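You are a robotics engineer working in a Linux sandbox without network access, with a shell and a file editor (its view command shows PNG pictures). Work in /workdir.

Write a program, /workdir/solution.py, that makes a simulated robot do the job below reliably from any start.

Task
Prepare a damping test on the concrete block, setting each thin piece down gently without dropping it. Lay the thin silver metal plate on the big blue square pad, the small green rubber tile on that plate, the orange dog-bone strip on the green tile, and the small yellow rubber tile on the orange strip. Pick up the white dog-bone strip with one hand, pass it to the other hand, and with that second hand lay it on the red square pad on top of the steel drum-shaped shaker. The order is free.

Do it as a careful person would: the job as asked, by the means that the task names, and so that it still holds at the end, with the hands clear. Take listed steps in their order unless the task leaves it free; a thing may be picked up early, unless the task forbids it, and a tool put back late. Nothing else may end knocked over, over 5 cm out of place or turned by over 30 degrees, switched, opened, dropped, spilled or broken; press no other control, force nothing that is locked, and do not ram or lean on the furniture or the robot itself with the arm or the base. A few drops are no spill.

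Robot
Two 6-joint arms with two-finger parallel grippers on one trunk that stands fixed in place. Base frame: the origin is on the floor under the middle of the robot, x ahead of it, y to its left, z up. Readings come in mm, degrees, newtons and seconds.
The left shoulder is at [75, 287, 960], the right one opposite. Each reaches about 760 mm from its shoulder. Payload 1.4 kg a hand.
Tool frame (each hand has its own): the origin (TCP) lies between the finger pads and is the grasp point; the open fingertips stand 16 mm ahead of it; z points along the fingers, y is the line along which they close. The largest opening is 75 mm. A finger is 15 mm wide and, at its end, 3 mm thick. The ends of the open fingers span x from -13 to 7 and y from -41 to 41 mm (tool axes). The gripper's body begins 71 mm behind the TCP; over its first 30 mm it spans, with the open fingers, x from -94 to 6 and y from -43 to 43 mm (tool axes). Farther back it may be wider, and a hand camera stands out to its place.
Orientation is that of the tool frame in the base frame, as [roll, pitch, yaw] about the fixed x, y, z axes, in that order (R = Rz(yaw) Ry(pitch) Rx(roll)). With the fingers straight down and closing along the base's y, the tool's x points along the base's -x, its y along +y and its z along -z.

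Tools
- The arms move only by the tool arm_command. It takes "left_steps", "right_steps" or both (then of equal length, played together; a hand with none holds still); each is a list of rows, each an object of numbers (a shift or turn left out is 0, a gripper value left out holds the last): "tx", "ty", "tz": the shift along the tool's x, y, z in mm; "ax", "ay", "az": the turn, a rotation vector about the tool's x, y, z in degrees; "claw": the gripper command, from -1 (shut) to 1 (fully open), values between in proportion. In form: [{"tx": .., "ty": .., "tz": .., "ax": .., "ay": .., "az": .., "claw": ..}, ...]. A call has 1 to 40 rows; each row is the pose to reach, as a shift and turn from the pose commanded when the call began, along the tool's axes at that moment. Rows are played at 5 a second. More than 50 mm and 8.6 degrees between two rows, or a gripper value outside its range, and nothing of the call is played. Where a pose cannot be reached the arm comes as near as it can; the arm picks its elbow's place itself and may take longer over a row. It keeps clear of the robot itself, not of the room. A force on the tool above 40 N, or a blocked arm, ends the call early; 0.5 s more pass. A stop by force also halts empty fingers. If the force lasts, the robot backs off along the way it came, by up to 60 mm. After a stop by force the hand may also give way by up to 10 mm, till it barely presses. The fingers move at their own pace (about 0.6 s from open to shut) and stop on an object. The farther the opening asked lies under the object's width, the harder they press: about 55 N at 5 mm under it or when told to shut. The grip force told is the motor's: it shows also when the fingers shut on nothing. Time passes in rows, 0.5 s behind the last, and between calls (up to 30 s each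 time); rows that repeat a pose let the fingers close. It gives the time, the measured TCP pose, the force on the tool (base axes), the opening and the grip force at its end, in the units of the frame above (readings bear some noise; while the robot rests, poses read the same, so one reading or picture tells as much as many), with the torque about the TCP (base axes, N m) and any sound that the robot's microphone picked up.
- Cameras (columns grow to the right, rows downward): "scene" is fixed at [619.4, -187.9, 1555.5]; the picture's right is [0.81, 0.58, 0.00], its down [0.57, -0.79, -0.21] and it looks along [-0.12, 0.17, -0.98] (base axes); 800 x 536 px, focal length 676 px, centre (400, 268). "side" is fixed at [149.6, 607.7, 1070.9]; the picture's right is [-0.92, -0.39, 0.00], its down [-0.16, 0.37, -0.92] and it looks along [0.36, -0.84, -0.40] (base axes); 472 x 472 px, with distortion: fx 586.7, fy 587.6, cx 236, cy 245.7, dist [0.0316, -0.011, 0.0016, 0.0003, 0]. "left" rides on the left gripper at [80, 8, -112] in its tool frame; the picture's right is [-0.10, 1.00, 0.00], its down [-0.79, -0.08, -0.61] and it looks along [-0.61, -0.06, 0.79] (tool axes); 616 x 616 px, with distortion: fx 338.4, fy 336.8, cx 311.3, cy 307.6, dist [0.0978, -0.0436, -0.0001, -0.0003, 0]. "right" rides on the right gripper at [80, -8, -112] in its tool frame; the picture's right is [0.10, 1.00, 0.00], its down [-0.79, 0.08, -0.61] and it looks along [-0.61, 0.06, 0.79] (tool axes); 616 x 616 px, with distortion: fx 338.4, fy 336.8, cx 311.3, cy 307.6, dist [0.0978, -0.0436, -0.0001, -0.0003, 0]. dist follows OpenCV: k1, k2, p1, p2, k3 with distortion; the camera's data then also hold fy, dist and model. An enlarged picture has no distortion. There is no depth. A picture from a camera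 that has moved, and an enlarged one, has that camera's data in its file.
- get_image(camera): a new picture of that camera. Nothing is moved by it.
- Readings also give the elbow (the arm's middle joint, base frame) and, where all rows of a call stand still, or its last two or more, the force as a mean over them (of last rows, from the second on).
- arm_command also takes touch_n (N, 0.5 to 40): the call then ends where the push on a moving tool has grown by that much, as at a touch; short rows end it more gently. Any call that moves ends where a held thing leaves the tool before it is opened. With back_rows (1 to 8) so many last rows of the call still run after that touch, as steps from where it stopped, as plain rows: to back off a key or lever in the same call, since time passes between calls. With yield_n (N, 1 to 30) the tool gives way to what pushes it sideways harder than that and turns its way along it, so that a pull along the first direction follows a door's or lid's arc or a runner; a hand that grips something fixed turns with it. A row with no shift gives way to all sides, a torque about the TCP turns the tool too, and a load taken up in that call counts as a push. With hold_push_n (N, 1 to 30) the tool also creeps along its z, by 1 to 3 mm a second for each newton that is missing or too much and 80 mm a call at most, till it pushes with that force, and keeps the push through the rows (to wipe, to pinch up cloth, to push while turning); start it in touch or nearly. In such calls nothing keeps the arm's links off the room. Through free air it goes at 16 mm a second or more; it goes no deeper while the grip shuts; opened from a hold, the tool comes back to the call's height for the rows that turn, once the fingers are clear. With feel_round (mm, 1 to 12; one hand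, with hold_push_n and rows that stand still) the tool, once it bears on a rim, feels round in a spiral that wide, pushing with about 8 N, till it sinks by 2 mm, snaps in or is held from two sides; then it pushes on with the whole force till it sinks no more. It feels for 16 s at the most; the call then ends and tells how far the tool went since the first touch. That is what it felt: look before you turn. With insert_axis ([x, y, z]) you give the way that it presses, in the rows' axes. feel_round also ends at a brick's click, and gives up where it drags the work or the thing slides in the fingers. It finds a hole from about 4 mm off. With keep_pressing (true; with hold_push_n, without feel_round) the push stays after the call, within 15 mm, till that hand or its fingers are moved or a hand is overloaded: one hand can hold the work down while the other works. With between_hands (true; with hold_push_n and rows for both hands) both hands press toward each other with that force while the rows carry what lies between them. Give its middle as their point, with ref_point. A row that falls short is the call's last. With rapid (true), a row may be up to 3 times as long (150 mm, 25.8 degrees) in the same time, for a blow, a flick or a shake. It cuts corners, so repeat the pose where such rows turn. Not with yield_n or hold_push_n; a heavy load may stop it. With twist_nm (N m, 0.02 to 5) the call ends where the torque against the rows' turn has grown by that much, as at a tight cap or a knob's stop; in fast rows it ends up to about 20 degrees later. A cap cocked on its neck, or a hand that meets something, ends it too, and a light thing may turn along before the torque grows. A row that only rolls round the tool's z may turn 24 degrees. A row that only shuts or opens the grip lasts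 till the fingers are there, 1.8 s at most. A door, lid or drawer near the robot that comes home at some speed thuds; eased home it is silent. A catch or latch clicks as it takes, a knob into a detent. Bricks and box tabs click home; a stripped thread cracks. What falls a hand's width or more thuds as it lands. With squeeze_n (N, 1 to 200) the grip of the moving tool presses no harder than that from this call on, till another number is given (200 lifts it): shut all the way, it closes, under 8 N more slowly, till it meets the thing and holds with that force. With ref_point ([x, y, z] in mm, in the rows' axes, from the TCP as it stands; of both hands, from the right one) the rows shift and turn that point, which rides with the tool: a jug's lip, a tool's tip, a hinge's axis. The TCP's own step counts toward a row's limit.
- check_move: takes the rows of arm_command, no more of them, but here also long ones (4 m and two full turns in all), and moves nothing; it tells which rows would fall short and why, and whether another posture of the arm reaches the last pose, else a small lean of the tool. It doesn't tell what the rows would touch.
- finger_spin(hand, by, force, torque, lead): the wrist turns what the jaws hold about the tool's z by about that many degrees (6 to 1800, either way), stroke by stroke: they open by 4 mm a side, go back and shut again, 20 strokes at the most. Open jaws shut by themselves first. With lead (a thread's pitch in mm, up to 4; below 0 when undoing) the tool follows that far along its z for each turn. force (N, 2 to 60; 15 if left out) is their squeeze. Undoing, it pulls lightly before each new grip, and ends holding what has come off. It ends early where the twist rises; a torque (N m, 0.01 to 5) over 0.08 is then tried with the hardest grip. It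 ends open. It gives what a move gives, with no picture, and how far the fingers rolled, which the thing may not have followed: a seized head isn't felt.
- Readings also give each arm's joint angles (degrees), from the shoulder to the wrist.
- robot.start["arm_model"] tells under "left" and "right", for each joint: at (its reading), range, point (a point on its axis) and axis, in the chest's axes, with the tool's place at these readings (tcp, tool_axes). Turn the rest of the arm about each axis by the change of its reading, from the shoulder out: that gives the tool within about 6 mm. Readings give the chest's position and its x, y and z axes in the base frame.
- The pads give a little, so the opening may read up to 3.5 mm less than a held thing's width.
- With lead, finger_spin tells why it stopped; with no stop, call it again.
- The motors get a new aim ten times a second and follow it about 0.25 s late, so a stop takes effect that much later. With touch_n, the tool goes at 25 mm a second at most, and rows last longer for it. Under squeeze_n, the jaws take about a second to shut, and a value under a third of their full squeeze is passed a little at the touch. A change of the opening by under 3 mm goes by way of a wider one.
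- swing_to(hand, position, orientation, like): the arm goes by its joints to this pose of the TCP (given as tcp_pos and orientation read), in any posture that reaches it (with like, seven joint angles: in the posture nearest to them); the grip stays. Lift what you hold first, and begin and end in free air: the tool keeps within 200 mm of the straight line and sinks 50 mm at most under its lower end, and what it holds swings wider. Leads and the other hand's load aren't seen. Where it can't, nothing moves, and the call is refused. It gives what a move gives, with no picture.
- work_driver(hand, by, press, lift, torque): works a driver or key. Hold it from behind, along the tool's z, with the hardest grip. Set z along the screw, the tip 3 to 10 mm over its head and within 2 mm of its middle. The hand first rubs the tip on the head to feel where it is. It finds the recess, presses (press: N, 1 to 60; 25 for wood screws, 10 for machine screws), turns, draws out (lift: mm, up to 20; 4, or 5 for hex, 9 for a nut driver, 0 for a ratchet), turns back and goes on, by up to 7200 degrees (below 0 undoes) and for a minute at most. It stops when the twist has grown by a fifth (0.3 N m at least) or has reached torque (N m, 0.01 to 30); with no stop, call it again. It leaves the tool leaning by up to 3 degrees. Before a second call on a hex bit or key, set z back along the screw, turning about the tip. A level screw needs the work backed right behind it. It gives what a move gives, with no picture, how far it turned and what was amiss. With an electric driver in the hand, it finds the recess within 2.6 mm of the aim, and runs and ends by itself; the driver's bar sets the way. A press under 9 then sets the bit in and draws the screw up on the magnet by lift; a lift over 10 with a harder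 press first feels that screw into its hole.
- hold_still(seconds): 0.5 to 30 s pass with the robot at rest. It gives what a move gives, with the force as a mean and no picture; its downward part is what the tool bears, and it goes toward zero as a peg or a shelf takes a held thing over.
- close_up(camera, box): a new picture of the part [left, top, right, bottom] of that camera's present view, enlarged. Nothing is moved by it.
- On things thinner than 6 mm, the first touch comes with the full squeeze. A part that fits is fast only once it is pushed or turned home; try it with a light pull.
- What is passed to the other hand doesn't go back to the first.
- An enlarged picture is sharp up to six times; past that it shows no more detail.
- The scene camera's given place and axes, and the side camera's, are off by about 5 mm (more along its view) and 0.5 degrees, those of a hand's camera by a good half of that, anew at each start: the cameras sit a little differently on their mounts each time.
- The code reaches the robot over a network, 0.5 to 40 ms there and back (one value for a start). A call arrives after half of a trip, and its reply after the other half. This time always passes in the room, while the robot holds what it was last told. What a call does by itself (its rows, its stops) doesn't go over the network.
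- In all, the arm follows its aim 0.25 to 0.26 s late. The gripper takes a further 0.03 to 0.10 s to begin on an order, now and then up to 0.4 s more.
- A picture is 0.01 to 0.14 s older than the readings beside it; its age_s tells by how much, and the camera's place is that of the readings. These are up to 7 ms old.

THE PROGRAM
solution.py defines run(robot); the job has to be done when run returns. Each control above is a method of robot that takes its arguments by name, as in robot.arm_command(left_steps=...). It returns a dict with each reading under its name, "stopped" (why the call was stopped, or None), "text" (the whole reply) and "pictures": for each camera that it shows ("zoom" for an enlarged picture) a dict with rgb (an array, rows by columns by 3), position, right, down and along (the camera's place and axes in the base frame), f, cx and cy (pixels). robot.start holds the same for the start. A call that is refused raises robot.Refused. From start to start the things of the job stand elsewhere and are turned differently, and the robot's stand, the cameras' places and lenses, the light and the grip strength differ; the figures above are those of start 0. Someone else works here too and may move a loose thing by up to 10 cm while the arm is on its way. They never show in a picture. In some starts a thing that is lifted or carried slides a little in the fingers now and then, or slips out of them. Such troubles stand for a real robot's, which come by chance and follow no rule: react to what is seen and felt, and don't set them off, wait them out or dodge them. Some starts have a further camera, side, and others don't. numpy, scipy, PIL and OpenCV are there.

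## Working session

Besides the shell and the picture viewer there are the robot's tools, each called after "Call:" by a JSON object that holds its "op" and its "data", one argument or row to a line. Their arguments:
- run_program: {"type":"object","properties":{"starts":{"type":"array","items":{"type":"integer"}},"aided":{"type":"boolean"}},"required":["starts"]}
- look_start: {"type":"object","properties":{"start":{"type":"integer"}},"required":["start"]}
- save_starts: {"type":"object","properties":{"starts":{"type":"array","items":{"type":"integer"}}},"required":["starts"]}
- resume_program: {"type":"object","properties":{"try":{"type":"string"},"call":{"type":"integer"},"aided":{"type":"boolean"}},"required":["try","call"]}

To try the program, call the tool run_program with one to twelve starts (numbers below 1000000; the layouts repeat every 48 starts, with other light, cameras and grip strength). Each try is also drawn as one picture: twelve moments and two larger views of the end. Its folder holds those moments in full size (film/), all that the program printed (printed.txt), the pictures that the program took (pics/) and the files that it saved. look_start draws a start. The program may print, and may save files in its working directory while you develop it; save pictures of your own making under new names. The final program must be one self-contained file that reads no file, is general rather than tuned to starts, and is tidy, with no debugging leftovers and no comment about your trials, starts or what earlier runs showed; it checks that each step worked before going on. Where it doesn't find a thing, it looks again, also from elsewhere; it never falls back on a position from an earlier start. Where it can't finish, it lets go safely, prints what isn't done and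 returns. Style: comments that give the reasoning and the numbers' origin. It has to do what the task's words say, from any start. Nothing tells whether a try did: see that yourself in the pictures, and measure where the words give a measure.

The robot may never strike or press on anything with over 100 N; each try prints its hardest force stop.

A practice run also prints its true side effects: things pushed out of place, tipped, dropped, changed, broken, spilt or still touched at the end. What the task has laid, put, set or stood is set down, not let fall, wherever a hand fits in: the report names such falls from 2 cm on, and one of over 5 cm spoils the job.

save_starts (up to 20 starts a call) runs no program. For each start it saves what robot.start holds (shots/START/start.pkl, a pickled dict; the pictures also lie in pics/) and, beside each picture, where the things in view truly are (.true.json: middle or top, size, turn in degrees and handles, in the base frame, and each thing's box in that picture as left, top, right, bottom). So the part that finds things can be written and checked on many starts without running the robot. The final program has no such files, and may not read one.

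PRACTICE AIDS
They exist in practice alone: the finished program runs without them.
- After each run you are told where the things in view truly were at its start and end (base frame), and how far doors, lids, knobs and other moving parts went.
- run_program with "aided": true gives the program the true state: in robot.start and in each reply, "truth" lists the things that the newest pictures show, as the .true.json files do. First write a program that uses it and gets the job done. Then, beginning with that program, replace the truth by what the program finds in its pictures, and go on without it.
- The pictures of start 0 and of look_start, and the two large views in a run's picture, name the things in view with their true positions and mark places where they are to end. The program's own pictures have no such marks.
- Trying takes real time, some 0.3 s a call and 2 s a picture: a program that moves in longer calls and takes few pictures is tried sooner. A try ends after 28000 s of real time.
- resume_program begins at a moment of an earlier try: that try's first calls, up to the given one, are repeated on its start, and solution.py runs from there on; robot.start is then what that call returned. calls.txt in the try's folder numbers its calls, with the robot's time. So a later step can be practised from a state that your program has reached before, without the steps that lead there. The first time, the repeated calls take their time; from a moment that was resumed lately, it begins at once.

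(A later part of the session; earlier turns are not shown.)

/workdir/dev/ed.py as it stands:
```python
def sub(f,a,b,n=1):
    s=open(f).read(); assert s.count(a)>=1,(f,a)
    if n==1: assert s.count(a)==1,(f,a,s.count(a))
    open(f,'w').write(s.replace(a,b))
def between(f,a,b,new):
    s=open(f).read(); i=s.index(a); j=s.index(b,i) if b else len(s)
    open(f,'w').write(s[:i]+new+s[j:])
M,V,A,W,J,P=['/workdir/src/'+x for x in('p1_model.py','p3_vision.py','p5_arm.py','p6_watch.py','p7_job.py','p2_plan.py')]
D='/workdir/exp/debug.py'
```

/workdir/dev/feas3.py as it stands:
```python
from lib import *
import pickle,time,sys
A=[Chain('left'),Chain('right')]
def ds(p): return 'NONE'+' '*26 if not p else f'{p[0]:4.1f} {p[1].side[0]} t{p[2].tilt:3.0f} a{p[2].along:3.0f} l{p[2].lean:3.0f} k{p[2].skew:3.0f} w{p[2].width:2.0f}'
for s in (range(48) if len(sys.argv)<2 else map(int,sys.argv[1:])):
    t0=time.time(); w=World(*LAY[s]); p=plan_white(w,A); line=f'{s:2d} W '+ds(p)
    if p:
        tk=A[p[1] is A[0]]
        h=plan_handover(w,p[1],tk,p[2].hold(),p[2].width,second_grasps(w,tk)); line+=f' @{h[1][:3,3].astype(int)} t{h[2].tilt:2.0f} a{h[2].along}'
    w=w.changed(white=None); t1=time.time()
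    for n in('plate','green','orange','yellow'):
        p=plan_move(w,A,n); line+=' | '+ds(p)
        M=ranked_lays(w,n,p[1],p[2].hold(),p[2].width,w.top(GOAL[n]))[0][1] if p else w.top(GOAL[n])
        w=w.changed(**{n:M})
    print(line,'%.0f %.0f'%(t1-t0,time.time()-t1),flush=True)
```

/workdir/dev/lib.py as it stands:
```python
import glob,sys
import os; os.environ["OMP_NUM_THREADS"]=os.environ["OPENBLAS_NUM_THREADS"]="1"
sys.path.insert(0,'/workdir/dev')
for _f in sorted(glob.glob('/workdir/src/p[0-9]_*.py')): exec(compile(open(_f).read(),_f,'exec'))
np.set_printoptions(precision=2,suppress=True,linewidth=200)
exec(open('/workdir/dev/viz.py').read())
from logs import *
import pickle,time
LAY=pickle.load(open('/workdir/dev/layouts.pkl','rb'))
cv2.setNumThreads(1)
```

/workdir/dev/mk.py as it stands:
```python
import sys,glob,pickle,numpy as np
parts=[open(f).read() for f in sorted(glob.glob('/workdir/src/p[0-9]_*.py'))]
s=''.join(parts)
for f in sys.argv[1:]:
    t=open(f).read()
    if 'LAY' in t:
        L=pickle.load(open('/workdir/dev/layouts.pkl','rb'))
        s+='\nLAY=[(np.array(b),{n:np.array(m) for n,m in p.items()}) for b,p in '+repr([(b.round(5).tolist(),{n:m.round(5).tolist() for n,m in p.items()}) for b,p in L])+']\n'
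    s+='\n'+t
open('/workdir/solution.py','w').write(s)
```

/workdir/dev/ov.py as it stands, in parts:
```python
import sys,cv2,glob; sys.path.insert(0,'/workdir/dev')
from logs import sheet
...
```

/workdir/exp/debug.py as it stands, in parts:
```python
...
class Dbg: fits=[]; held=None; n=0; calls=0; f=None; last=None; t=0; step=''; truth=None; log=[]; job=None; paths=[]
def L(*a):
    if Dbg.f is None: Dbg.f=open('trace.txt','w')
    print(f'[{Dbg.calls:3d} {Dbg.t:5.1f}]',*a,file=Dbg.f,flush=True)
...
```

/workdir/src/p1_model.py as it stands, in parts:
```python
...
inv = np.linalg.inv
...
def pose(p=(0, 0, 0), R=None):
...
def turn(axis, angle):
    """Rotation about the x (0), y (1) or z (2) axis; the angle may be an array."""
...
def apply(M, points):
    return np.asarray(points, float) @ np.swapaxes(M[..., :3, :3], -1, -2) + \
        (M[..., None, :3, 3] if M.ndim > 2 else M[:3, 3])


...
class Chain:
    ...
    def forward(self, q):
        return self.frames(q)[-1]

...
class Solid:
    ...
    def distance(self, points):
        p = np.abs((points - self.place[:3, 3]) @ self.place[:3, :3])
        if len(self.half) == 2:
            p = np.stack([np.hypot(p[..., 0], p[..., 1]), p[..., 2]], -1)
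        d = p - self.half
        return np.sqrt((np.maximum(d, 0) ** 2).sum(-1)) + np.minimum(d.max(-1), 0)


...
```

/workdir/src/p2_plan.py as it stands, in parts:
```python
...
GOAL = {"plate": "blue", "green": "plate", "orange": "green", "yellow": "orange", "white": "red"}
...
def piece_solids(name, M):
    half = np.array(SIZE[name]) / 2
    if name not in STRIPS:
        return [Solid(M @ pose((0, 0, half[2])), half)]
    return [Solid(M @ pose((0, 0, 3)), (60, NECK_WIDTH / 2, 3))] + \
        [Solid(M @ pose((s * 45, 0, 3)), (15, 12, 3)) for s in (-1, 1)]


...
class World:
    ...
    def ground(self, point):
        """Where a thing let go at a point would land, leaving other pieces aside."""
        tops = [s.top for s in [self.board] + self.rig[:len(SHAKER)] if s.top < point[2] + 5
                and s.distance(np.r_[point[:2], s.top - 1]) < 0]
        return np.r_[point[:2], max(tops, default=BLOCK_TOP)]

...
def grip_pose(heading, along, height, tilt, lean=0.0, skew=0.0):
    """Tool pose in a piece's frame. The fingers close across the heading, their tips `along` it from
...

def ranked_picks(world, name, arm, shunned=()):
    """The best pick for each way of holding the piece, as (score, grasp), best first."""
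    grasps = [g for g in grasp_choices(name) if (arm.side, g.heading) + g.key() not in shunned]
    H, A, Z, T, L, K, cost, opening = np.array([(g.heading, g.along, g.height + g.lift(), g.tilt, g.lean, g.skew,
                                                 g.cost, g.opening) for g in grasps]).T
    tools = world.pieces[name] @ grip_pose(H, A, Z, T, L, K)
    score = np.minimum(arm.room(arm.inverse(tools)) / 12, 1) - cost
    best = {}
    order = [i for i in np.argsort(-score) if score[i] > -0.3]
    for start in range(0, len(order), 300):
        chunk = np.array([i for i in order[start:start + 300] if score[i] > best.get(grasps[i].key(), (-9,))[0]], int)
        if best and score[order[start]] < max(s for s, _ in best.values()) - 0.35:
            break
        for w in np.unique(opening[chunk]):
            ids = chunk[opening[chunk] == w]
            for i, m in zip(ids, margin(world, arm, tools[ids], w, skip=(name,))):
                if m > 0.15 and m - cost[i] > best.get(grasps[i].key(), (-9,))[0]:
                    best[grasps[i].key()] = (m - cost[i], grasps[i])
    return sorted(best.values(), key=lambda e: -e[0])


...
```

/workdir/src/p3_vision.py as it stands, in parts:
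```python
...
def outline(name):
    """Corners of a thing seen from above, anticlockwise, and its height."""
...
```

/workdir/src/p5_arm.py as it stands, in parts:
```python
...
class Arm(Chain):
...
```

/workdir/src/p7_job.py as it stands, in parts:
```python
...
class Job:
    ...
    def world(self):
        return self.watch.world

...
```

View /tmp/m.png

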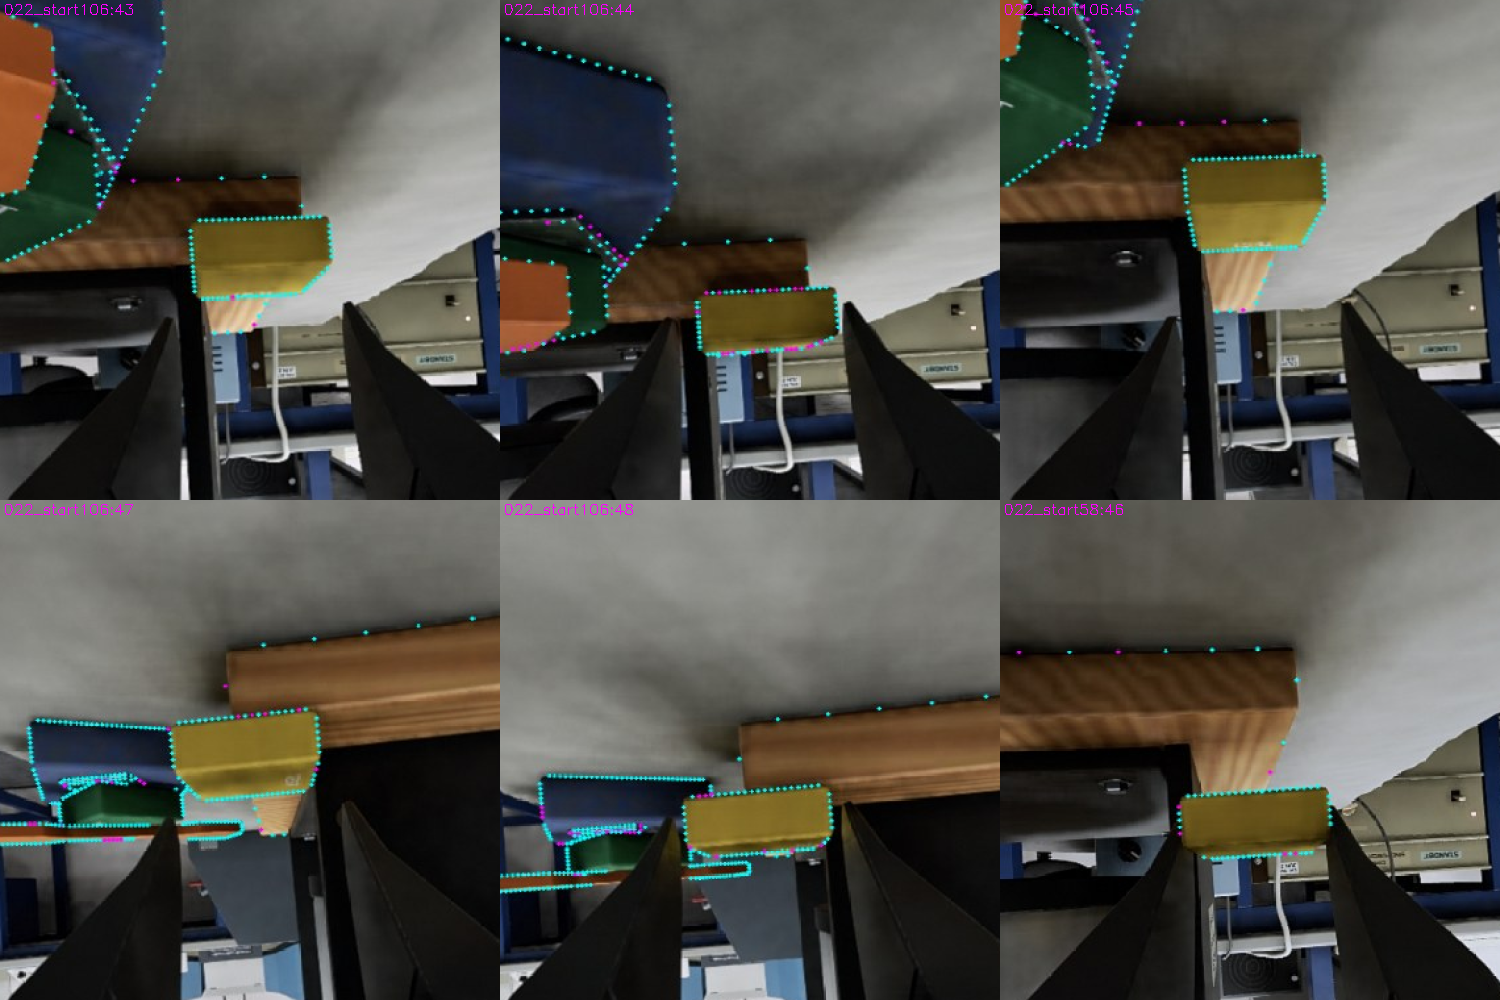

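```bash
cd /workdir && cat > /tmp/e.py <<'E'
import sys; sys.path.insert(0,'/workdir/dev')
from ed import *
sub(P,'''def ranked_picks(world, name, arm, shunned=()):''','''def jamming(world, name, heading, along, skew):
    """How much (mm) of the last 7 between a piece and its neighbours a skewed hand takes up as it turns the piece."""
    corners, height = outline(name)
    rim = np.vstack(np.linspace(corners, np.roll(corners, 1, 0), 9))
    pivot = turn(2, heading) @ pose((along, 0, 0))
    poses = world.pieces[name] @ pivot @ turn(2, np.array([0, skew])) @ inv(pivot)
    points = apply(poses, np.c_[rim, np.full(len(rim), height / 2)])
    solids = world.rig + [world.board] + [s for n, M in world.pieces.items() if n != name for s in piece_solids(n, M)]
    before, after = np.min([s.distance(points).min(1) for s in solids if s.top > poses[0, 2, 3] + 1], 0)
    return max(min(before, 7) - after, 0)


def ranked_picks(world, name, arm, shunned=()):''')
sub(P,'''    tools = world.pieces[name] @ grip_pose(H, A, Z, T, L, K)
''','''    jams = {way: jamming(world, name, *way) for way in set(zip(H, A, K))}
    cost += [jams[way] / 8 for way in zip(H, A, K)]
    tools = world.pieces[name] @ grip_pose(H, A, Z, T, L, K)
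''')
E
python3 /tmp/e.py; sleep 200; cat /tmp/feas3.txt | grep -v '^$' | awk '{print}' | grep -E 'NONE|k ?-?[12]0| 0\.[0-4] |-0\.' ; wc -l /tmp/feas3.txt
```

```text
 2 W  0.8 l t 30 a-47 l  0 k  0 w24 @[400  60 625] t45 a-54 |  0.8 r t 25 a  0 l  0 k  0 w30 |  1.0 l t 15 a  0 l  0 k  0 w44 |  1.0 l t 15 a-47 l  0 k  0 w24 |  0.8 l t 50 a  0 l  0 k-10 w44 7 4
 8 W  0.8 l t 30 a-47 l  0 k  0 w24 @[400  30 625] t45 a-54 |  1.0 r t  0 a  0 l  0 k  0 w30 |  1.0 r t 15 a  0 l  0 k  0 w44 |  0.6 l t 25 a 16 l-16 k-10 w 8 |  0.8 l t 50 a  0 l  0 k-10 w44 5 5
10 W  0.0 l t 25 a-53 l  0 k  0 w24 @[400 240 720] t90 a-54 |  0.9 l t -5 a  0 l  0 k  0 w30 |  1.0 l t 10 a  0 l  0 k  0 w44 |  1.0 l t 15 a 47 l  0 k  0 w24 |  0.7 l t 50 a -7 l  0 k 10 w44 29 3
11 W  0.8 l t 45 a-47 l  0 k-10 w24 @[430   0 625] t30 a-48 |  0.8 r t 35 a  0 l  0 k  0 w30 |  1.0 r t 15 a  0 l  0 k  0 w44 |  1.0 l t 20 a  0 l  0 k  0 w 8 |  0.8 l t 50 a -7 l  0 k  0 w44 7 4
15 W  0.8 l t 30 a-47 l  0 k  0 w24 @[400  60 625] t45 a-54 |  0.6 r t 40 a  0 l  0 k 10 w30 |  0.9 l t 35 a  0 l  0 k  0 w44 |  0.8 l t 40 a-47 l  0 k-10 w24 |  0.8 l t 50 a  0 l  0 k-10 w44 4 4
17 W  0.8 l t 30 a-47 l  0 k  0 w24 @[400  60 625] t45 a-54 |  0.8 r t-20 a  0 l  0 k  0 w30 |  1.0 l t 15 a  0 l  0 k  0 w44 |  1.0 l t 25 a-47 l  0 k  0 w24 |  0.8 l t 50 a  0 l  0 k-10 w44 5 3
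18 W  1.0 l t 40 a-47 l  0 k  0 w24 @[370   0 625] t35 a-48 |  0.8 l t-15 a  7 l  0 k  0 w30 |  1.0 r t 15 a  0 l  0 k  0 w44 |  1.0 l t 20 a-47 l  0 k  0 w24 |  0.6 l t 50 a  0 l  0 k 10 w44 8 4
20 W  0.8 l t 30 a-47 l  0 k  0 w24 @[400  30 625] t45 a-54 |  0.5 r t 40 a  0 l  0 k  0 w60 |  1.0 r t 15 a  0 l  0 k  0 w44 |  0.9 l t 35 a-47 l  0 k  0 w24 |  0.8 l t 50 a  0 l  0 k-10 w44 5 4
21 W  1.0 l t 40 a-47 l  0 k  0 w24 @[430 -30 625] t35 a-48 |  0.6 r t -5 a  0 l  0 k  0 w60 |  1.0 r t 15 a  0 l  0 k  0 w44 |  0.9 r t 40 a  8 l  0 k  0 w 8 |  0.8 r t 50 a  0 l  0 k-10 w44 9 6
22 W  1.0 l t 40 a-47 l  0 k  0 w24 @[370  60 625] t35 a-48 |  0.9 r t 15 a  0 l  0 k  0 w30 |  1.0 r t 15 a  0 l  0 k  0 w44 |  1.0 l t 15 a 16 l  0 k  0 w 8 |  0.8 l t 50 a  0 l  0 k-10 w44 13 6
24 W  1.0 l t 40 a-47 l  0 k  0 w24 @[430 -30 625] t35 a-48 |  0.8 r t 35 a  0 l  0 k  0 w30 |  1.0 l t 15 a  0 l  0 k  0 w44 |  0.8 l t 40 a-16 l  0 k-10 w 8 |  0.8 l t 50 a -7 l  0 k  0 w44 6 3
25 W  1.0 l t 40 a-47 l  0 k  0 w24 @[370   0 625] t35 a-48 |  0.9 r t 10 a  0 l  0 k  0 w30 |  1.0 l t 15 a  0 l  0 k  0 w44 |  1.0 l t 15 a-47 l  0 k  0 w24 |  0.8 l t 50 a  0 l  0 k-10 w44 9 5
27 W  1.0 l t 40 a-47 l  0 k  0 w24 @[430 -30 625] t35 a-48 |  0.4 r t 45 a  0 l  0 k  0 w60 |  1.0 r t 15 a  0 l  0 k  0 w44 |  1.0 l t 15 a-47 l  0 k  0 w24 |  0.8 l t 50 a  0 l  0 k-10 w44 6 3
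30 W  1.0 l t 40 a-47 l  0 k  0 w24 @[370  60 625] t35 a-48 |  0.9 r t 10 a  0 l  0 k  0 w30 |  1.0 l t 15 a  0 l  0 k  0 w44 |  1.0 l t 15 a-47 l  0 k  0 w24 |  0.8 l t 45 a -7 l  0 k-10 w44 6 3
34 W  1.0 l t 40 a-47 l  0 k  0 w24 @[430 -30 625] t35 a-48 |  0.9 r t 10 a  0 l  0 k  0 w30 |  1.0 l t 15 a  0 l  0 k  0 w44 |  0.6 l t 40 a-16 l 16 k 10 w 8 |  0.8 l t 45 a -7 l  0 k-10 w44 6 2
35 W  1.0 l t 40 a-47 l  0 k  0 w24 @[430 -30 625] t35 a-48 |  1.0 r t  0 a  0 l  0 k  0 w30 |  1.0 l t 15 a  0 l  0 k  0 w44 |  1.0 l t 15 a-47 l  0 k  0 w24 |  0.8 l t 50 a  0 l  0 k-10 w44 4 3
37 W  0.8 l t 30 a-47 l  0 k  0 w24 @[400  60 625] t45 a-54 |  0.9 r t 20 a  0 l  0 k  0 w30 |  1.0 r t 15 a  0 l  0 k  0 w44 |  0.8 l t 15 a 16 l 16 k  0 w 8 |  0.8 l t 50 a  0 l  0 k-10 w44 4 4
38 W  0.1 l t 60 a-47 l -6 k 10 w24 @[ 460 -180  625] t20 a-48 |  0.9 r t 10 a  0 l  0 k  0 w30 |  1.0 r t 15 a  0 l  0 k  0 w44 |  1.0 r t 15 a-47 l  0 k  0 w24 |  0.7 r t 50 a  0 l  0 k-10 w44 7 3
39 W  0.8 l t 30 a-47 l  0 k  0 w24 @[400  60 625] t45 a-54 |  0.9 r t  5 a  0 l  0 k  0 w30 |  1.0 r t 15 a  0 l  0 k  0 w44 |  0.8 l t 20 a -8 l-16 k  0 w 8 |  0.8 l t 50 a  0 l  0 k-10 w44 6 4
40 W  0.8 l t 30 a-47 l  0 k  0 w24 @[400  30 625] t45 a-54 |  0.9 r t 20 a  0 l  0 k  0 w30 |  1.0 l t 15 a  0 l  0 k  0 w44 |  0.8 l t 20 a -8 l-16 k  0 w 8 |  0.8 l t 50 a  0 l  0 k-10 w44 5 4
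43 W  0.3 l t 30 a  0 l -8 k  0 w 8 @[460  90 625] t70 a-48 |  0.9 r t -5 a  0 l  0 k  0 w30 |  1.0 l t 15 a  0 l  0 k  0 w44 |  0.8 l t 40 a-47 l  0 k-10 w24 |  0.6 l t 55 a  0 l  0 k  0 w44 13 2
44 W  0.8 l t 30 a-47 l  0 k  0 w24 @[400  60 625] t45 a-54 |  0.7 r t 35 a  0 l  0 k 10 w30 |  1.0 r t 15 a  0 l  0 k  0 w44 |  0.8 l t 35 a-47 l  0 k 10 w24 |  0.8 l t 50 a  0 l  0 k-10 w44 4 3
45 W  0.8 l t 30 a-47 l  0 k  0 w24 @[400  30 625] t45 a-54 |  0.8 r t-10 a  0 l  0 k 10 w30 |  1.0 r t 15 a  0 l  0 k  0 w44 |  0.8 l t 15 a 16 l 16 k  0 w 8 |  0.8 l t 50 a  0 l  0 k-10 w44 4 3
46 W  0.7 l t 30 a-47 l  0 k  0 w24 @[460   0 625] t65 a-48 |  0.4 r t 45 a  0 l  0 k  0 w60 |  1.0 l t 15 a  0 l  0 k  0 w44 |  0.9 l t 40 a 47 l  0 k  0 w24 |  0.6 r t 55 a -7 l  0 k 10 w44 2 2
47 W  1.0 l t 40 a-47 l  0 k  0 w24 @[370  60 625] t35 a-48 |  0.8 r t 35 a  0 l  0 k  0 w30 |  1.0 l t 15 a  0 l  0 k  0 w44 |  1.0 l t 15 a-16 l  0 k  0 w 8 |  0.5 l t 50 a  0 l  0 k 10 w44 5 2
48 /tmp/feas3.txt
```

```bash
cd /workdir && cat > exp/drop.py <<'E'

# practice only: opens the fingers during a carry to exercise the recovery
class Inj: rng=None; plan={}; arm=None
_play=Arm.play
def play(self,aims):
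    if Inj.rng is None:
        Inj.rng=np.random.default_rng(int(abs(self.q).sum()*100))
        Inj.plan={n:Inj.rng.choice(['lift','carry']) for n in Inj.rng.choice(list(GOAL),3,replace=False)}; L('INJECT PLAN',Inj.plan)
    kind=Inj.plan.get(self.load)
    if kind and len(aims)>5 and (kind=='lift' or len(aims)>14):
        tools=self.forward(np.array(aims)); P=(tools@self.hold)[:,:3,3]; w=Dbg.job.world
        h=np.array([p[2]-w.ground(p)[2] for p in P]); ok=np.flatnonzero((h<90)&(np.arange(len(h))>3))
        if len(ok):
            k=Inj.rng.choice(ok); name=self.load; del Inj.plan[name]; L('INJECT drop',name,kind,P[k],'height',h[k])
            _play(self,aims[:k+1]); self.load=None; self.gape=self.width+8; _play(self,[self.aim]*2); self.load=name; self.gape=0
            return _play(self,[self.aim]*2)
    return _play(self,aims)
Arm.play=play
_ji=Job.__init__
def ji(self,robot): _ji(self,robot); Dbg.job=self
Job.__init__=ji
E
python3 dev/mk.py exp/debug.py exp/drop.py; cp /tmp/feas3.txt /tmp/feas3_old.txt; cd dev; (timeout 1500 python3 feas3.py > /tmp/feas3.txt 2>&1 &)
```

```text
(no output)
```

Call:
{"op": "run_program", "data": {
  "starts": [100,101,103,108,111,117]
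}}

```text
start 100: the program ran to its end; ended at 729 s after 233 calls; force stops 0; side effects: photo shim on the floor; photo shim was dropped, not set down; picture: runs/023_start100/film.png
truly, at the start (base frame, mm): shim middle [558.0, -224.0, 551.0], turned -69.0 degrees; impact pad middle [421.0, -53.0, 560.0], turned -45.0 degrees; rubber sample middle [322.0, 32.0, 558.0], turned -35.0 degrees; tensile coupon middle [468.0, 77.0, 553.0], turned 55.0 degrees; tensile coupon middle [501.0, 178.0, 553.0], turned -45.0 degrees; impact pad middle [665.0, 0.0, 896.0], turned -45.0 degrees; rubber sample middle [467.0, 7.0, 580.0], turned -45.0 degrees; right wing middle [289.0, 528.0, 979.0], turned to 0.0 degrees (shut -5.0, open 5.0); right aileron middle [586.0, 419.0, 966.0], turned to -0.0 degrees (shut -20.0, open 20.0); specimen shaker table middle [670.0, 0.0, 868.0], slid to -0.0 (shut -5.0, open 5.0)
truly, at the end (base frame, mm): shim middle [405.0, -179.0, 1.0], turned 36.0 degrees; impact pad middle [421.0, -53.0, 560.0], turned -45.0 degrees; rubber sample middle [322.0, 32.0, 558.0], turned -35.0 degrees; tensile coupon middle [468.0, 77.0, 553.0], turned 55.0 degrees; tensile coupon middle [668.0, 2.0, 909.0], turned -150.0 degrees; impact pad middle [665.0, 0.0, 896.0], turned -45.0 degrees; rubber sample middle [467.0, 7.0, 580.0], turned -45.0 degrees; right wing middle [289.0, 528.0, 979.0], turned to 0.0 degrees (shut -5.0, open 5.0); specimen shaker table middle [670.0, 0.0, 868.0], slid to -0.0 (shut -5.0, open 5.0)
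truly, parts that move: right wing turns from -5 (shut) to 5 (open) degrees: 0 at the start, 0 to 0 on the way, 0 at the end; right aileron turns from -20 (shut) to 20 (open) degrees: -0 at the start, -0 to -0 on the way, -0 at the end; specimen shaker table slides from -5 (shut) to 5 (open) mm: -0 at the start, -0.1 to -0 on the way, -0 at the end; grey cooling blower speed dial turns from 0 (shut) to 100 (open) degrees: 0 at the start, 0 to 0 on the way, 0 at the end; sweep controller power switch turns from 0 (shut) to 44 (open) degrees: -0 at the start, -0 to -0 on the way, -0 at the end; sweep controller level dial turns from 0 (shut) to 100 (open) degrees: 0 at the start, 0 to 0 on the way, 0 at the end; sweep controller start button slides from 0 (shut) to 3 (open) mm: -0 at the start, -0 to -0 on the way, -0 at the end
Setback: the white piece slipped out of the left hand.
Setback: the plate piece slipped out of the right hand.
Setback: the plate piece was not found.
Setback: the plate piece was not found.
Setback: the plate piece was not found.
Setback: no hand can take the plate piece.
Setback: the plate piece was not found.
Setback: no hand can take the plate piece.
Setback: the plate piece was not found.
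Setback: the plate piece was not found.
Setback: no hand can take the plate piece.
Setback: the plate piece was not found.
Not done: the plate piece does not lie on the blue one.
Not done: the green piece does not lie on the plate one.
Not done: the orange piece does not lie on the green one.
Not done: the yellow piece does not lie on the orange one.
calls 233 looks 94 cpu 297

start 101: the program ran to its end; ended at 375 s after 181 calls; force stops 0; side effects: none; picture: runs/023_start101/film.png
truly, at the start (base frame, mm): shim middle [394.0, -106.0, 551.0], turned 88.0 degrees; impact pad middle [399.0, 28.0, 560.0], turned 102.0 degrees; rubber sample middle [391.0, 134.0, 558.0], turned 163.0 degrees; tensile coupon middle [573.0, 76.0, 553.0], turned -177.0 degrees; tensile coupon middle [541.0, 143.0, 553.0], turned -4.0 degrees; impact pad middle [620.0, -120.0, 896.0], turned -90.0 degrees; rubber sample middle [485.0, 25.0, 580.0], turned -90.0 degrees; specimen shaker table middle [623.0, -124.0, 868.0], slid to -0.0 (shut -5.0, open 5.0)
truly, at the end (base frame, mm): shim middle [399.0, 29.0, 571.0], turned 108.0 degrees; impact pad middle [399.0, 28.0, 560.0], turned 102.0 degrees; rubber sample middle [399.0, 29.0, 580.0], turned -39.0 degrees; tensile coupon middle [400.0, 29.0, 591.0], turned 141.0 degrees; tensile coupon middle [626.0, -118.0, 909.0], turned -170.0 degrees; impact pad middle [620.0, -120.0, 896.0], turned -90.0 degrees; rubber sample middle [401.0, 28.0, 602.0], turned -130.0 degrees; sweep controller power switch middle [402.0, -456.0, 616.0], turned to -0.0 degrees (shut 0.0, open 44.0); sweep controller level dial middle [407.0, -530.0, 619.0], turned to 0.0 degrees (shut 0.0, open 100.0); right wing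 middle [728.0, 518.0, 979.0], turned to 0.0 degrees (shut -5.0, open 5.0); specimen shaker table middle [623.0, -124.0, 868.0], slid to -0.0 (shut -5.0, open 5.0); sweep controller start button middle [412.0, -604.0, 617.0], slid to -0.0 (shut 0.0, open 3.0)
truly, parts that move: specimen shaker table slides from -5 (shut) to 5 (open) mm: -0 at the start, -0.1 to -0 on the way, -0 at the end; sweep controller power switch turns from 0 (shut) to 44 (open) degrees: -0 at the start, -0 to -0 on the way, -0 at the end; sweep controller level dial turns from 0 (shut) to 100 (open) degrees: 0 at the start, 0 to 0 on the way, 0 at the end; sweep controller start button slides from 0 (shut) to 3 (open) mm: -0 at the start, -0 to -0 on the way, -0 at the end; grey cooling blower speed dial turns from 0 (shut) to 100 (open) degrees: 0 at the start, 0 to 0 on the way, 0 at the end; right wing turns from -5 (shut) to 5 (open) degrees: 0 at the start, 0 to 0 on the way, 0 at the end
Setback: the white piece slipped out of the left hand.
Setback: the plate piece slipped out of the right hand.
Setback: the green piece slipped out of the left hand.
Done: the stack stands on the blue pad and the white strip lies on the red pad.
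calls 181 looks 63 cpu 122

start 103: the program ran to its end; ended at 377 s after 185 calls; force stops 0; side effects: none; picture: runs/023_start103/film.png
truly, at the start (base frame, mm): shim middle [401.0, -214.0, 551.0], turned -81.0 degrees; impact pad middle [410.0, -35.0, 560.0], turned -90.0 degrees; rubber sample middle [406.0, 43.0, 558.0], turned -35.0 degrees; tensile coupon middle [580.0, 29.0, 553.0], turned -4.0 degrees; tensile coupon middle [490.0, 61.0, 553.0], turned 94.0 degrees; impact pad middle [620.0, -170.0, 896.0], turned -90.0 degrees; rubber sample middle [485.0, -25.0, 580.0], turned -90.0 degrees; specimen shaker table middle [623.0, -174.0, 868.0], slid to -0.0 (shut -5.0, open 5.0)
truly, at the end (base frame, mm): shim middle [411.0, -39.0, 571.0], turned -140.0 degrees; impact pad middle [411.0, -37.0, 560.0], turned -90.0 degrees; rubber sample middle [414.0, -38.0, 580.0], turned 41.0 degrees; tensile coupon middle [415.0, -39.0, 591.0], turned -39.0 degrees; tensile coupon middle [622.0, -170.0, 909.0], turned 9.0 degrees; impact pad middle [620.0, -170.0, 896.0], turned -90.0 degrees; rubber sample middle [417.0, -41.0, 602.0], turned -39.0 degrees; specimen shaker table middle [623.0, -174.0, 868.0], slid to -0.0 (shut -5.0, open 5.0); sweep controller power switch middle [402.0, -506.0, 616.0], turned to -0.0 degrees (shut 0.0, open 44.0); right wing middle [728.0, 468.0, 979.0], turned to 0.0 degrees (shut -5.0, open 5.0); sweep controller level dial middle [407.0, -580.0, 619.0], turned to 0.0 degrees (shut 0.0, open 100.0)
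truly, parts that move: specimen shaker table slides from -5 (shut) to 5 (open) mm: -0 at the start, -0.2 to -0 on the way, -0 at the end; sweep controller power switch turns from 0 (shut) to 44 (open) degrees: -0 at the start, -0 to -0 on the way, -0 at the end; sweep controller level dial turns from 0 (shut) to 100 (open) degrees: 0 at the start, 0 to 0 on the way, 0 at the end; grey cooling blower speed dial turns from 0 (shut) to 100 (open) degrees: 0 at the start, 0 to 0 on the way, 0 at the end; right wing turns from -5 (shut) to 5 (open) degrees: 0 at the start, 0 to 0 on the way, 0 at the end
Setback: the white piece slipped out of the left hand.
Setback: the plate piece slipped out of the right hand.
Setback: the green piece slipped out of the right hand.
Done: the stack stands on the blue pad and the white strip lies on the red pad.
calls 185 looks 62 cpu 122

start 108: the program ran to its end; ended at 409 s after 191 calls; force stops 0; side effects: none; picture: runs/023_start108/film.png
truly, at the start (base frame, mm): shim middle [469.0, -179.0, 551.0], turned -140.0 degrees; impact pad middle [446.0, -76.0, 560.0], turned 86.0 degrees; rubber sample middle [455.0, 107.0, 558.0], turned 118.0 degrees; tensile coupon middle [573.0, 135.0, 553.0], turned -4.0 degrees; tensile coupon middle [677.0, 185.0, 553.0], turned -7.0 degrees; impact pad middle [670.0, -70.0, 896.0], turned -90.0 degrees; rubber sample middle [535.0, 75.0, 580.0], turned -90.0 degrees; specimen shaker table middle [673.0, -74.0, 868.0], slid to -0.0 (shut -5.0, open 5.0)
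truly, at the end (base frame, mm): shim middle [447.0, -76.0, 571.0], turned -151.0 degrees; impact pad middle [446.0, -76.0, 560.0], turned 86.0 degrees; rubber sample middle [449.0, -77.0, 580.0], turned 40.0 degrees; tensile coupon middle [451.0, -80.0, 591.0], turned -50.0 degrees; tensile coupon middle [674.0, -68.0, 909.0], turned -170.0 degrees; impact pad middle [670.0, -70.0, 896.0], turned -90.0 degrees; rubber sample middle [449.0, -77.0, 602.0], turned -140.0 degrees; sweep controller power switch middle [452.0, -406.0, 616.0], turned to -0.0 degrees (shut 0.0, open 44.0); sweep controller level dial middle [457.0, -480.0, 619.0], turned to 0.0 degrees (shut 0.0, open 100.0); sweep controller start button middle [462.0, -554.0, 617.0], slid to -0.0 (shut 0.0, open 3.0)
truly, parts that move: specimen shaker table slides from -5 (shut) to 5 (open) mm: -0 at the start, -0.1 to -0 on the way, -0.1 at the end; sweep controller power switch turns from 0 (shut) to 44 (open) degrees: -0 at the start, -0 to -0 on the way, -0 at the end; sweep controller level dial turns from 0 (shut) to 100 (open) degrees: 0 at the start, 0 to 0 on the way, 0 at the end; sweep controller start button slides from 0 (shut) to 3 (open) mm: -0 at the start, -0 to -0 on the way, -0 at the end; grey cooling blower speed dial turns from 0 (shut) to 100 (open) degrees: 0 at the start, 0 to 0 on the way, 0 at the end
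Setback: the white piece slipped out of the left hand.
Setback: the white piece is not to be seen in its place.
Setback: the plate piece slipped out of the right hand.
Setback: the yellow piece slipped out of the left hand.
Done: the stack stands on the blue pad and the white strip lies on the red pad.
calls 191 looks 67 cpu 134

start 111: the program ran to its end; ended at 360 s after 171 calls; force stops 0; side effects: none; picture: runs/023_start111/film.png
truly, at the start (base frame, mm): shim middle [547.0, -122.0, 551.0], turned -36.0 degrees; impact pad middle [439.0, -80.0, 560.0], turned -48.0 degrees; rubber sample middle [442.0, 49.0, 558.0], turned 130.0 degrees; tensile coupon middle [553.0, 181.0, 553.0], turned 42.0 degrees; tensile coupon middle [361.0, 69.0, 553.0], turned 63.0 degrees; impact pad middle [665.0, 0.0, 896.0], turned -45.0 degrees; rubber sample middle [467.0, 7.0, 580.0], turned -45.0 degrees; right wing middle [289.0, 528.0, 979.0], turned to 0.0 degrees (shut -5.0, open 5.0)
truly, at the end (base frame, mm): shim middle [444.0, -78.0, 571.0], turned 31.0 degrees; impact pad middle [439.0, -80.0, 560.0], turned -48.0 degrees; rubber sample middle [445.0, -76.0, 580.0], turned 130.0 degrees; tensile coupon middle [447.0, -76.0, 591.0], turned 30.0 degrees; tensile coupon middle [655.0, 6.0, 909.0], turned 32.0 degrees; impact pad middle [665.0, 0.0, 896.0], turned -45.0 degrees; rubber sample middle [448.0, -75.0, 602.0], turned -61.0 degrees; right wing middle [289.0, 528.0, 979.0], turned to 0.0 degrees (shut -5.0, open 5.0); specimen shaker table middle [670.0, 0.0, 868.0], slid to -0.1 (shut -5.0, open 5.0)
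truly, parts that move: right wing turns from -5 (shut) to 5 (open) degrees: 0 at the start, 0 to 0 on the way, 0 at the end; specimen shaker table slides from -5 (shut) to 5 (open) mm: -0 at the start, -0.1 to -0 on the way, -0.1 at the end; sweep controller power switch turns from 0 (shut) to 44 (open) degrees: -0 at the start, -0 to -0 on the way, -0 at the end; sweep controller level dial turns from 0 (shut) to 100 (open) degrees: 0 at the start, 0 to 0 on the way, 0 at the end; grey cooling blower speed dial turns from 0 (shut) to 100 (open) degrees: 0 at the start, 0 to 0 on the way, 0 at the end; right aileron turns from -20 (shut) to 20 (open) degrees: -0 at the start, -0 to -0 on the way, -0 at the end
Setback: the white piece slipped out of the right hand.
Setback: the green piece slipped out of the left hand.
Setback: the orange piece slipped out of the right hand.
Done: the stack stands on the blue pad and the white strip lies on the red pad.
calls 171 looks 57 cpu 121

start 117: the program ran to its end; ended at 382 s after 190 calls; force stops 0; side effects: none; picture: runs/023_start117/film.png
truly, at the start (base frame, mm): shim middle [437.0, -195.0, 551.0], turned -170.0 degrees; impact pad middle [404.0, -130.0, 560.0], turned -102.0 degrees; rubber sample middle [435.0, 42.0, 558.0], turned 6.0 degrees; tensile coupon middle [568.0, 33.0, 553.0], turned 18.0 degrees; tensile coupon middle [550.0, 95.0, 553.0], turned 0.0 degrees; impact pad middle [620.0, -170.0, 896.0], turned -90.0 degrees; rubber sample middle [485.0, -25.0, 580.0], turned -90.0 degrees; specimen shaker table middle [623.0, -174.0, 868.0], slid to -0.0 (shut -5.0, open 5.0)
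truly, at the end (base frame, mm): shim middle [407.0, -128.0, 571.0], turned -180.0 degrees; impact pad middle [404.0, -130.0, 560.0], turned -102.0 degrees; rubber sample middle [409.0, -127.0, 580.0], turned 31.0 degrees; tensile coupon middle [412.0, -126.0, 591.0], turned 31.0 degrees; tensile coupon middle [625.0, -170.0, 909.0], turned -170.0 degrees; impact pad middle [620.0, -170.0, 896.0], turned -90.0 degrees; rubber sample middle [414.0, -122.0, 602.0], turned -56.0 degrees; specimen shaker table middle [623.0, -174.0, 868.0], slid to -0.0 (shut -5.0, open 5.0); sweep controller power switch middle [402.0, -506.0, 616.0], turned to -0.0 degrees (shut 0.0, open 44.0); right wing middle [728.0, 468.0, 979.0], turned to 0.0 degrees (shut -5.0, open 5.0); sweep controller level dial middle [407.0, -580.0, 619.0], turned to 0.0 degrees (shut 0.0, open 100.0)
truly, parts that move: specimen shaker table slides from -5 (shut) to 5 (open) mm: -0 at the start, -0.2 to -0 on the way, -0 at the end; sweep controller power switch turns from 0 (shut) to 44 (open) degrees: -0 at the start, -0 to -0 on the way, -0 at the end; sweep controller level dial turns from 0 (shut) to 100 (open) degrees: 0 at the start, 0 to 0 on the way, 0 at the end; grey cooling blower speed dial turns from 0 (shut) to 100 (open) degrees: 0 at the start, 0 to 0 on the way, 0 at the end; right wing turns from -5 (shut) to 5 (open) degrees: 0 at the start, 0 to 0 on the way, 0 at the end
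Setback: the white piece slipped out of the left hand.
Setback: the green piece slipped out of the right hand.
Setback: the orange piece slipped out of the right hand.
Done: the stack stands on the blue pad and the white strip lies on the red pad.
calls 190 looks 61 cpu 123
```

```bash
cd /workdir && grep -h INJECT runs/023_*/trace.txt | cut -c1-150; grep -n -A60 'INJECT drop plate' runs/023_start100/trace.txt | grep -v '  move\|  path' | cut -c1-220 | head -50; grep -B8 'INJECT drop plate' runs/023_start100/trace.txt | cut -c1-200; diff <(cut -c1-210 /tmp/feas3_old.txt | sed 's/ [0-9]* [0-9]*$//') <(cut -c1-210 /tmp/feas3.txt| sed 's/ [0-9]* [0-9]*$//')
```

```text
[  2   1.6] INJECT PLAN {np.str_('orange'): np.str_('lift'), np.str_('white'): np.str_('lift'), np.str_('plate'): np.str_('carry')}
[ 13  40.6] INJECT drop white lift [498.1 188.8 579.8] height 29.816122852557555
[ 76 173.3] INJECT drop plate carry [ 419.3 -168.6  618.1] height 68.08111623177604
[  2   1.6] INJECT PLAN {np.str_('plate'): np.str_('lift'), np.str_('white'): np.str_('lift'), np.str_('green'): np.str_('carry')}
[ 14  52.5] INJECT drop white lift [601.2 162.9 580.1] height 30.10642224401647
[ 65 158.8] INJECT drop plate lift [394.4 -88.2 584.4] height 34.396575795724175
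[103 226.7] INJECT drop green carry [410.7 146.  636.5] height 86.53717380838702
[  2   1.7] INJECT PLAN {np.str_('white'): np.str_('lift'), np.str_('green'): np.str_('carry'), np.str_('plate'): np.str_('lift')}
[ 15  46.1] INJECT drop white lift [489.2  57.6 585.2] height 35.21338973342415
[ 68 159.1] INJECT drop plate lift [ 393.5 -218.5  582.9] height 32.927880070211245
[107 226.0] INJECT drop green carry [397.3 -43.9 598.6] height 48.636550561942045
[  2   1.6] INJECT PLAN {np.str_('plate'): np.str_('lift'), np.str_('white'): np.str_('carry'), np.str_('yellow'): np.str_('carry')}
[ 14  40.4] INJECT drop white carry [456.  151.  621.6] height 71.57042203180208
[ 74 190.2] INJECT drop plate lift [ 459.  -170.6  580.4] height 30.358921882723052
[160 347.2] INJECT drop yellow carry [441.8 -70.9 626.2] height 76.19696262324294
[  2   1.6] INJECT PLAN {np.str_('white'): np.str_('carry'), np.str_('orange'): np.str_('carry'), np.str_('green'): np.str_('lift')}
[ 32  76.6] INJECT drop white carry [657.    5.8 928.2] height 42.20316313369881
[ 70 157.5] INJECT drop green lift [445.2  58.3 584.5] height 34.52326146099335
[114 238.5] INJECT drop orange carry [446.4 -67.1 619.5] height 69.48814501518314
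[  2   1.6] INJECT PLAN {np.str_('green'): np.str_('lift'), np.str_('orange'): np.str_('lift'), np.str_('white'): np.str_('lift')}
[ 14  41.0] INJECT drop white lift [551.7  96.5 583.6] height 33.6002139519195
[ 93 200.8] INJECT drop green lift [439.7  47.9 586.9] height 36.88241616389291
[131 268.8] INJECT drop orange lift [574.7  38.8 590.3] height 40.263435430904224
93:[ 76 173.3] INJECT drop plate carry [ 419.3 -168.6  618.1] height 68.08111623177604
94-[ 78 180.7]   !! arm_command None ['heard: thud']
95-[ 79 181.8] TROUBLE the plate piece slipped out of the right hand
96-[ 79 181.8] PRINT Setback: the plate piece slipped out of the right hand.
97-[ 80 182.9]   grip r 12.1 -> 11.9 0.0N moved[-0.1 -0.1  0.1]
98-[ 81 182.9] look24S r bl1.0/0.6 bo1.0/0.2 tip[ 410.  -172.   612.8] d[-0.9 -1.6 -1.   0.  -0.1 -0.1] 2.3s
99-[ 81 182.9] == hunt plate
103-[ 83 187.4] look25S r bl1.0/1.0 ye0.7/1.0 or1.0/0.5 bo0.8/0.2 tip[ 403.6 -171.8  670.2] d[-0.6 -0.4 -2.3  0.   0.  -0.1] 2.1s
106-[ 85 193.3] look26S - re1.0/0.8 bl0.9/1.0 gr1.0/1.0 ye0.9/1.0 or1.0/1.0 wh0.9/1.0 bo0.9/0.6 2.7s
107-[ 86 193.3] look27S - re0.9/0.6 bl1.0/1.0 gr0.9/1.0 ye0.9/1.0 or1.0/0.7 wh0.5/1.0 bo0.9/0.5 3.5s
111-[ 88 203.9] look28S l bl1.0/1.0 ye0.9/1.0 or1.0/1.0 bo0.8/0.5 tip[416.2 -83.4 650.9] d[-0.8  1.5  1.3 -0.3 -0.  -0.3] 3.1s
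117-[ 91 215.4] look29S r bo1.0/0.2 tip[ 542.7 -191.2  650.1] d[ 2.2  1.8  0.8 -0.   0.3 -0. ] 2.2s
123-[ 94 225.3] look30S l bl1.0/0.6 ye0.9/1.0 or1.0/1.0 bo1.0/0.4 tip[404.9 117.2 653.5] d[-3.1  0.3 -0.2  0.4 -0.4  0.1] 3.4s
129-[ 97 236.2] look31S r bo0.9/0.3 tip[ 604.7 -269.5  748.9] d[-0.8 -1.4 -0.4  0.1 -0.2  0.1] 2.7s
135-[100 247.6] look32S l ye1.0/0.2 or1.0/0.6 bo1.0/0.2 tip[454.7 154.5 703.1] d[ 1.  -1.2 -2.5  0.1  0.2  0.2] 2.5s
136-[100 247.6] TROUBLE the plate piece was not found
137-[100 247.6] PRINT Setback: the plate piece was not found.
138-[100 247.6] == hunt plate
141-[102 256.2] look33S - re1.0/0.8 bl0.9/1.0 gr1.0/1.0 ye0.9/1.0 or1.0/1.0 wh0.9/1.0 bo0.9/0.6 3.6s
142-[103 256.2] look34S - re0.8/0.6 bl1.0/1.0 gr0.9/1.0 ye1.0/1.0 or1.0/0.7 wh0.5/1.0 bo0.9/0.5 4.0s
146-[105 268.3] look35S l bl1.0/1.0 ye1.0/1.0 or1.0/1.0 bo0.9/0.5 tip[414.8 -83.3 646.4] d[ 1.5  2.2  3.7 -0.6 -0.1 -0.2] 2.9s
152-[108 279.8] look36S r bo1.0/0.2 tip[ 542.4 -191.3  649.2] d[ 0.7  0.4  0.5  0.   0.1 -0. ] 2.5s
[ 71 167.9]   move r len9 miss[-0.3  0.5  0.3][-0.1 -0.1 -0.1] F[-5.3 -1.1  3.7] w43.1
[ 72 168.9]   touch r borne True calls2 miss[0.8 0.6 0.4] F[-3.5 -0.1  2.1]
[ 73 168.9] look22  r pl1.0/1.0 tip[ 561.3 -221.3  550. ] d[ 0.6 -0.3  0.1  0.1 -0.   0. ] 0.6s
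[ 74 170.7]   grip r 0 -> 28.8 53.7N moved[-0.1 -0.9  0.3]
[ 75 173.3]   move r len30 miss[-0.8  0.  -0.8][-0.3 -0.1 -0. ] F[-0.9 -0.3  0.4] w28.8
[ 76 173.3] look23  r bo1.0/0.1 *pl0.9/0.8 tip[ 560.4 -221.8  579.5] d[-0. -0. -0. -0.  0. -0.] dhold[-1.2 -0.   1.  -0.1  0.6  0.2] off[ 137.2 -171.5   10.2] lev[-0.4  0.1] 0.5s
[ 76 173.3] == lay plate right
[ 76 173.3]   path least28 0.9s kind0 ends29,44
[ 76 173.3] INJECT drop plate carry [ 419.3 -168.6  618.1] height 68.08111623177604
9c9
<  8 W  0.8 l t 30 a-47 l  0 k  0 w24 @[400  30 625] t45 a-54 |  1.0 r t  0 a  0 l  0 k  0 w30 |  1.0 r t 15 a  0 l  0 k  0 w44 |  0.6 l t 25 a 16 l-16 k-10 w 8 |  0.8 l t 50 a  0 l  0 k-10 w44
---
>  8 W  0.8 l t 30 a-47 l  0 k  0 w24 @[400  30 625] t45 a-54 |  1.0 r t  0 a  0 l  0 k  0 w30 |  1.0 r t 15 a  0 l  0 k  0 w44 |  0.5 l t 25 a -8 l-16 k  0 w 8 |  0.8 l t 50 a  0 l  0 k-10 w44
16c16
< 15 W  0.8 l t 30 a-47 l  0 k  0 w24 @[400  60 625] t45 a-54 |  0.6 r t 40 a  0 l  0 k 10 w30 |  0.9 l t 35 a  0 l  0 k  0 w44 |  0.8 l t 40 a-47 l  0 k-10 w24 |  0.8 l t 50 a  0 l  0 k-10 w44
---
> 15 W  0.8 l t 30 a-47 l  0 k  0 w24 @[400  60 625] t45 a-54 |  0.6 r t 40 a  0 l  0 k 10 w30 |  0.9 l t 35 a  0 l  0 k  0 w44 |  0.8 l t 45 a-16 l  0 k-10 w 8 |  0.8 l t 50 a  0 l  0 k-10 w44
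25c25
< 24 W  1.0 l t 40 a-47 l  0 k  0 w24 @[430 -30 625] t35 a-48 |  0.8 r t 35 a  0 l  0 k  0 w30 |  1.0 l t 15 a  0 l  0 k  0 w44 |  0.8 l t 40 a-16 l  0 k-10 w 8 |  0.8 l t 50 a -7 l  0 k  0 w44
---
> 24 W  1.0 l t 40 a-47 l  0 k  0 w24 @[430 -30 625] t35 a-48 |  0.8 r t 35 a  0 l  0 k  0 w30 |  1.0 l t 15 a  0 l  0 k  0 w44 |  0.8 l t 35 a  0 l -8 k  0 w 8 |  0.7 l t 50 a -7 l  0 k 10 w44
45c45
< 44 W  0.8 l t 30 a-47 l  0 k  0 w24 @[400  60 625] t45 a-54 |  0.7 r t 35 a  0 l  0 k 10 w30 |  1.0 r t 15 a  0 l  0 k  0 w44 |  0.8 l t 35 a-47 l  0 k 10 w24 |  0.8 l t 50 a  0 l  0 k-10 w44
---
> 44 W  0.8 l t 30 a-47 l  0 k  0 w24 @[400  60 625] t45 a-54 |  0.7 r t 40 a -7 l  0 k  0 w30 |  1.0 r t 15 a  0 l  0 k  0 w44 |  0.8 l t 35 a-47 l  0 k 10 w24 |  0.8 l t 50 a  0 l  0 k-10 w44
```

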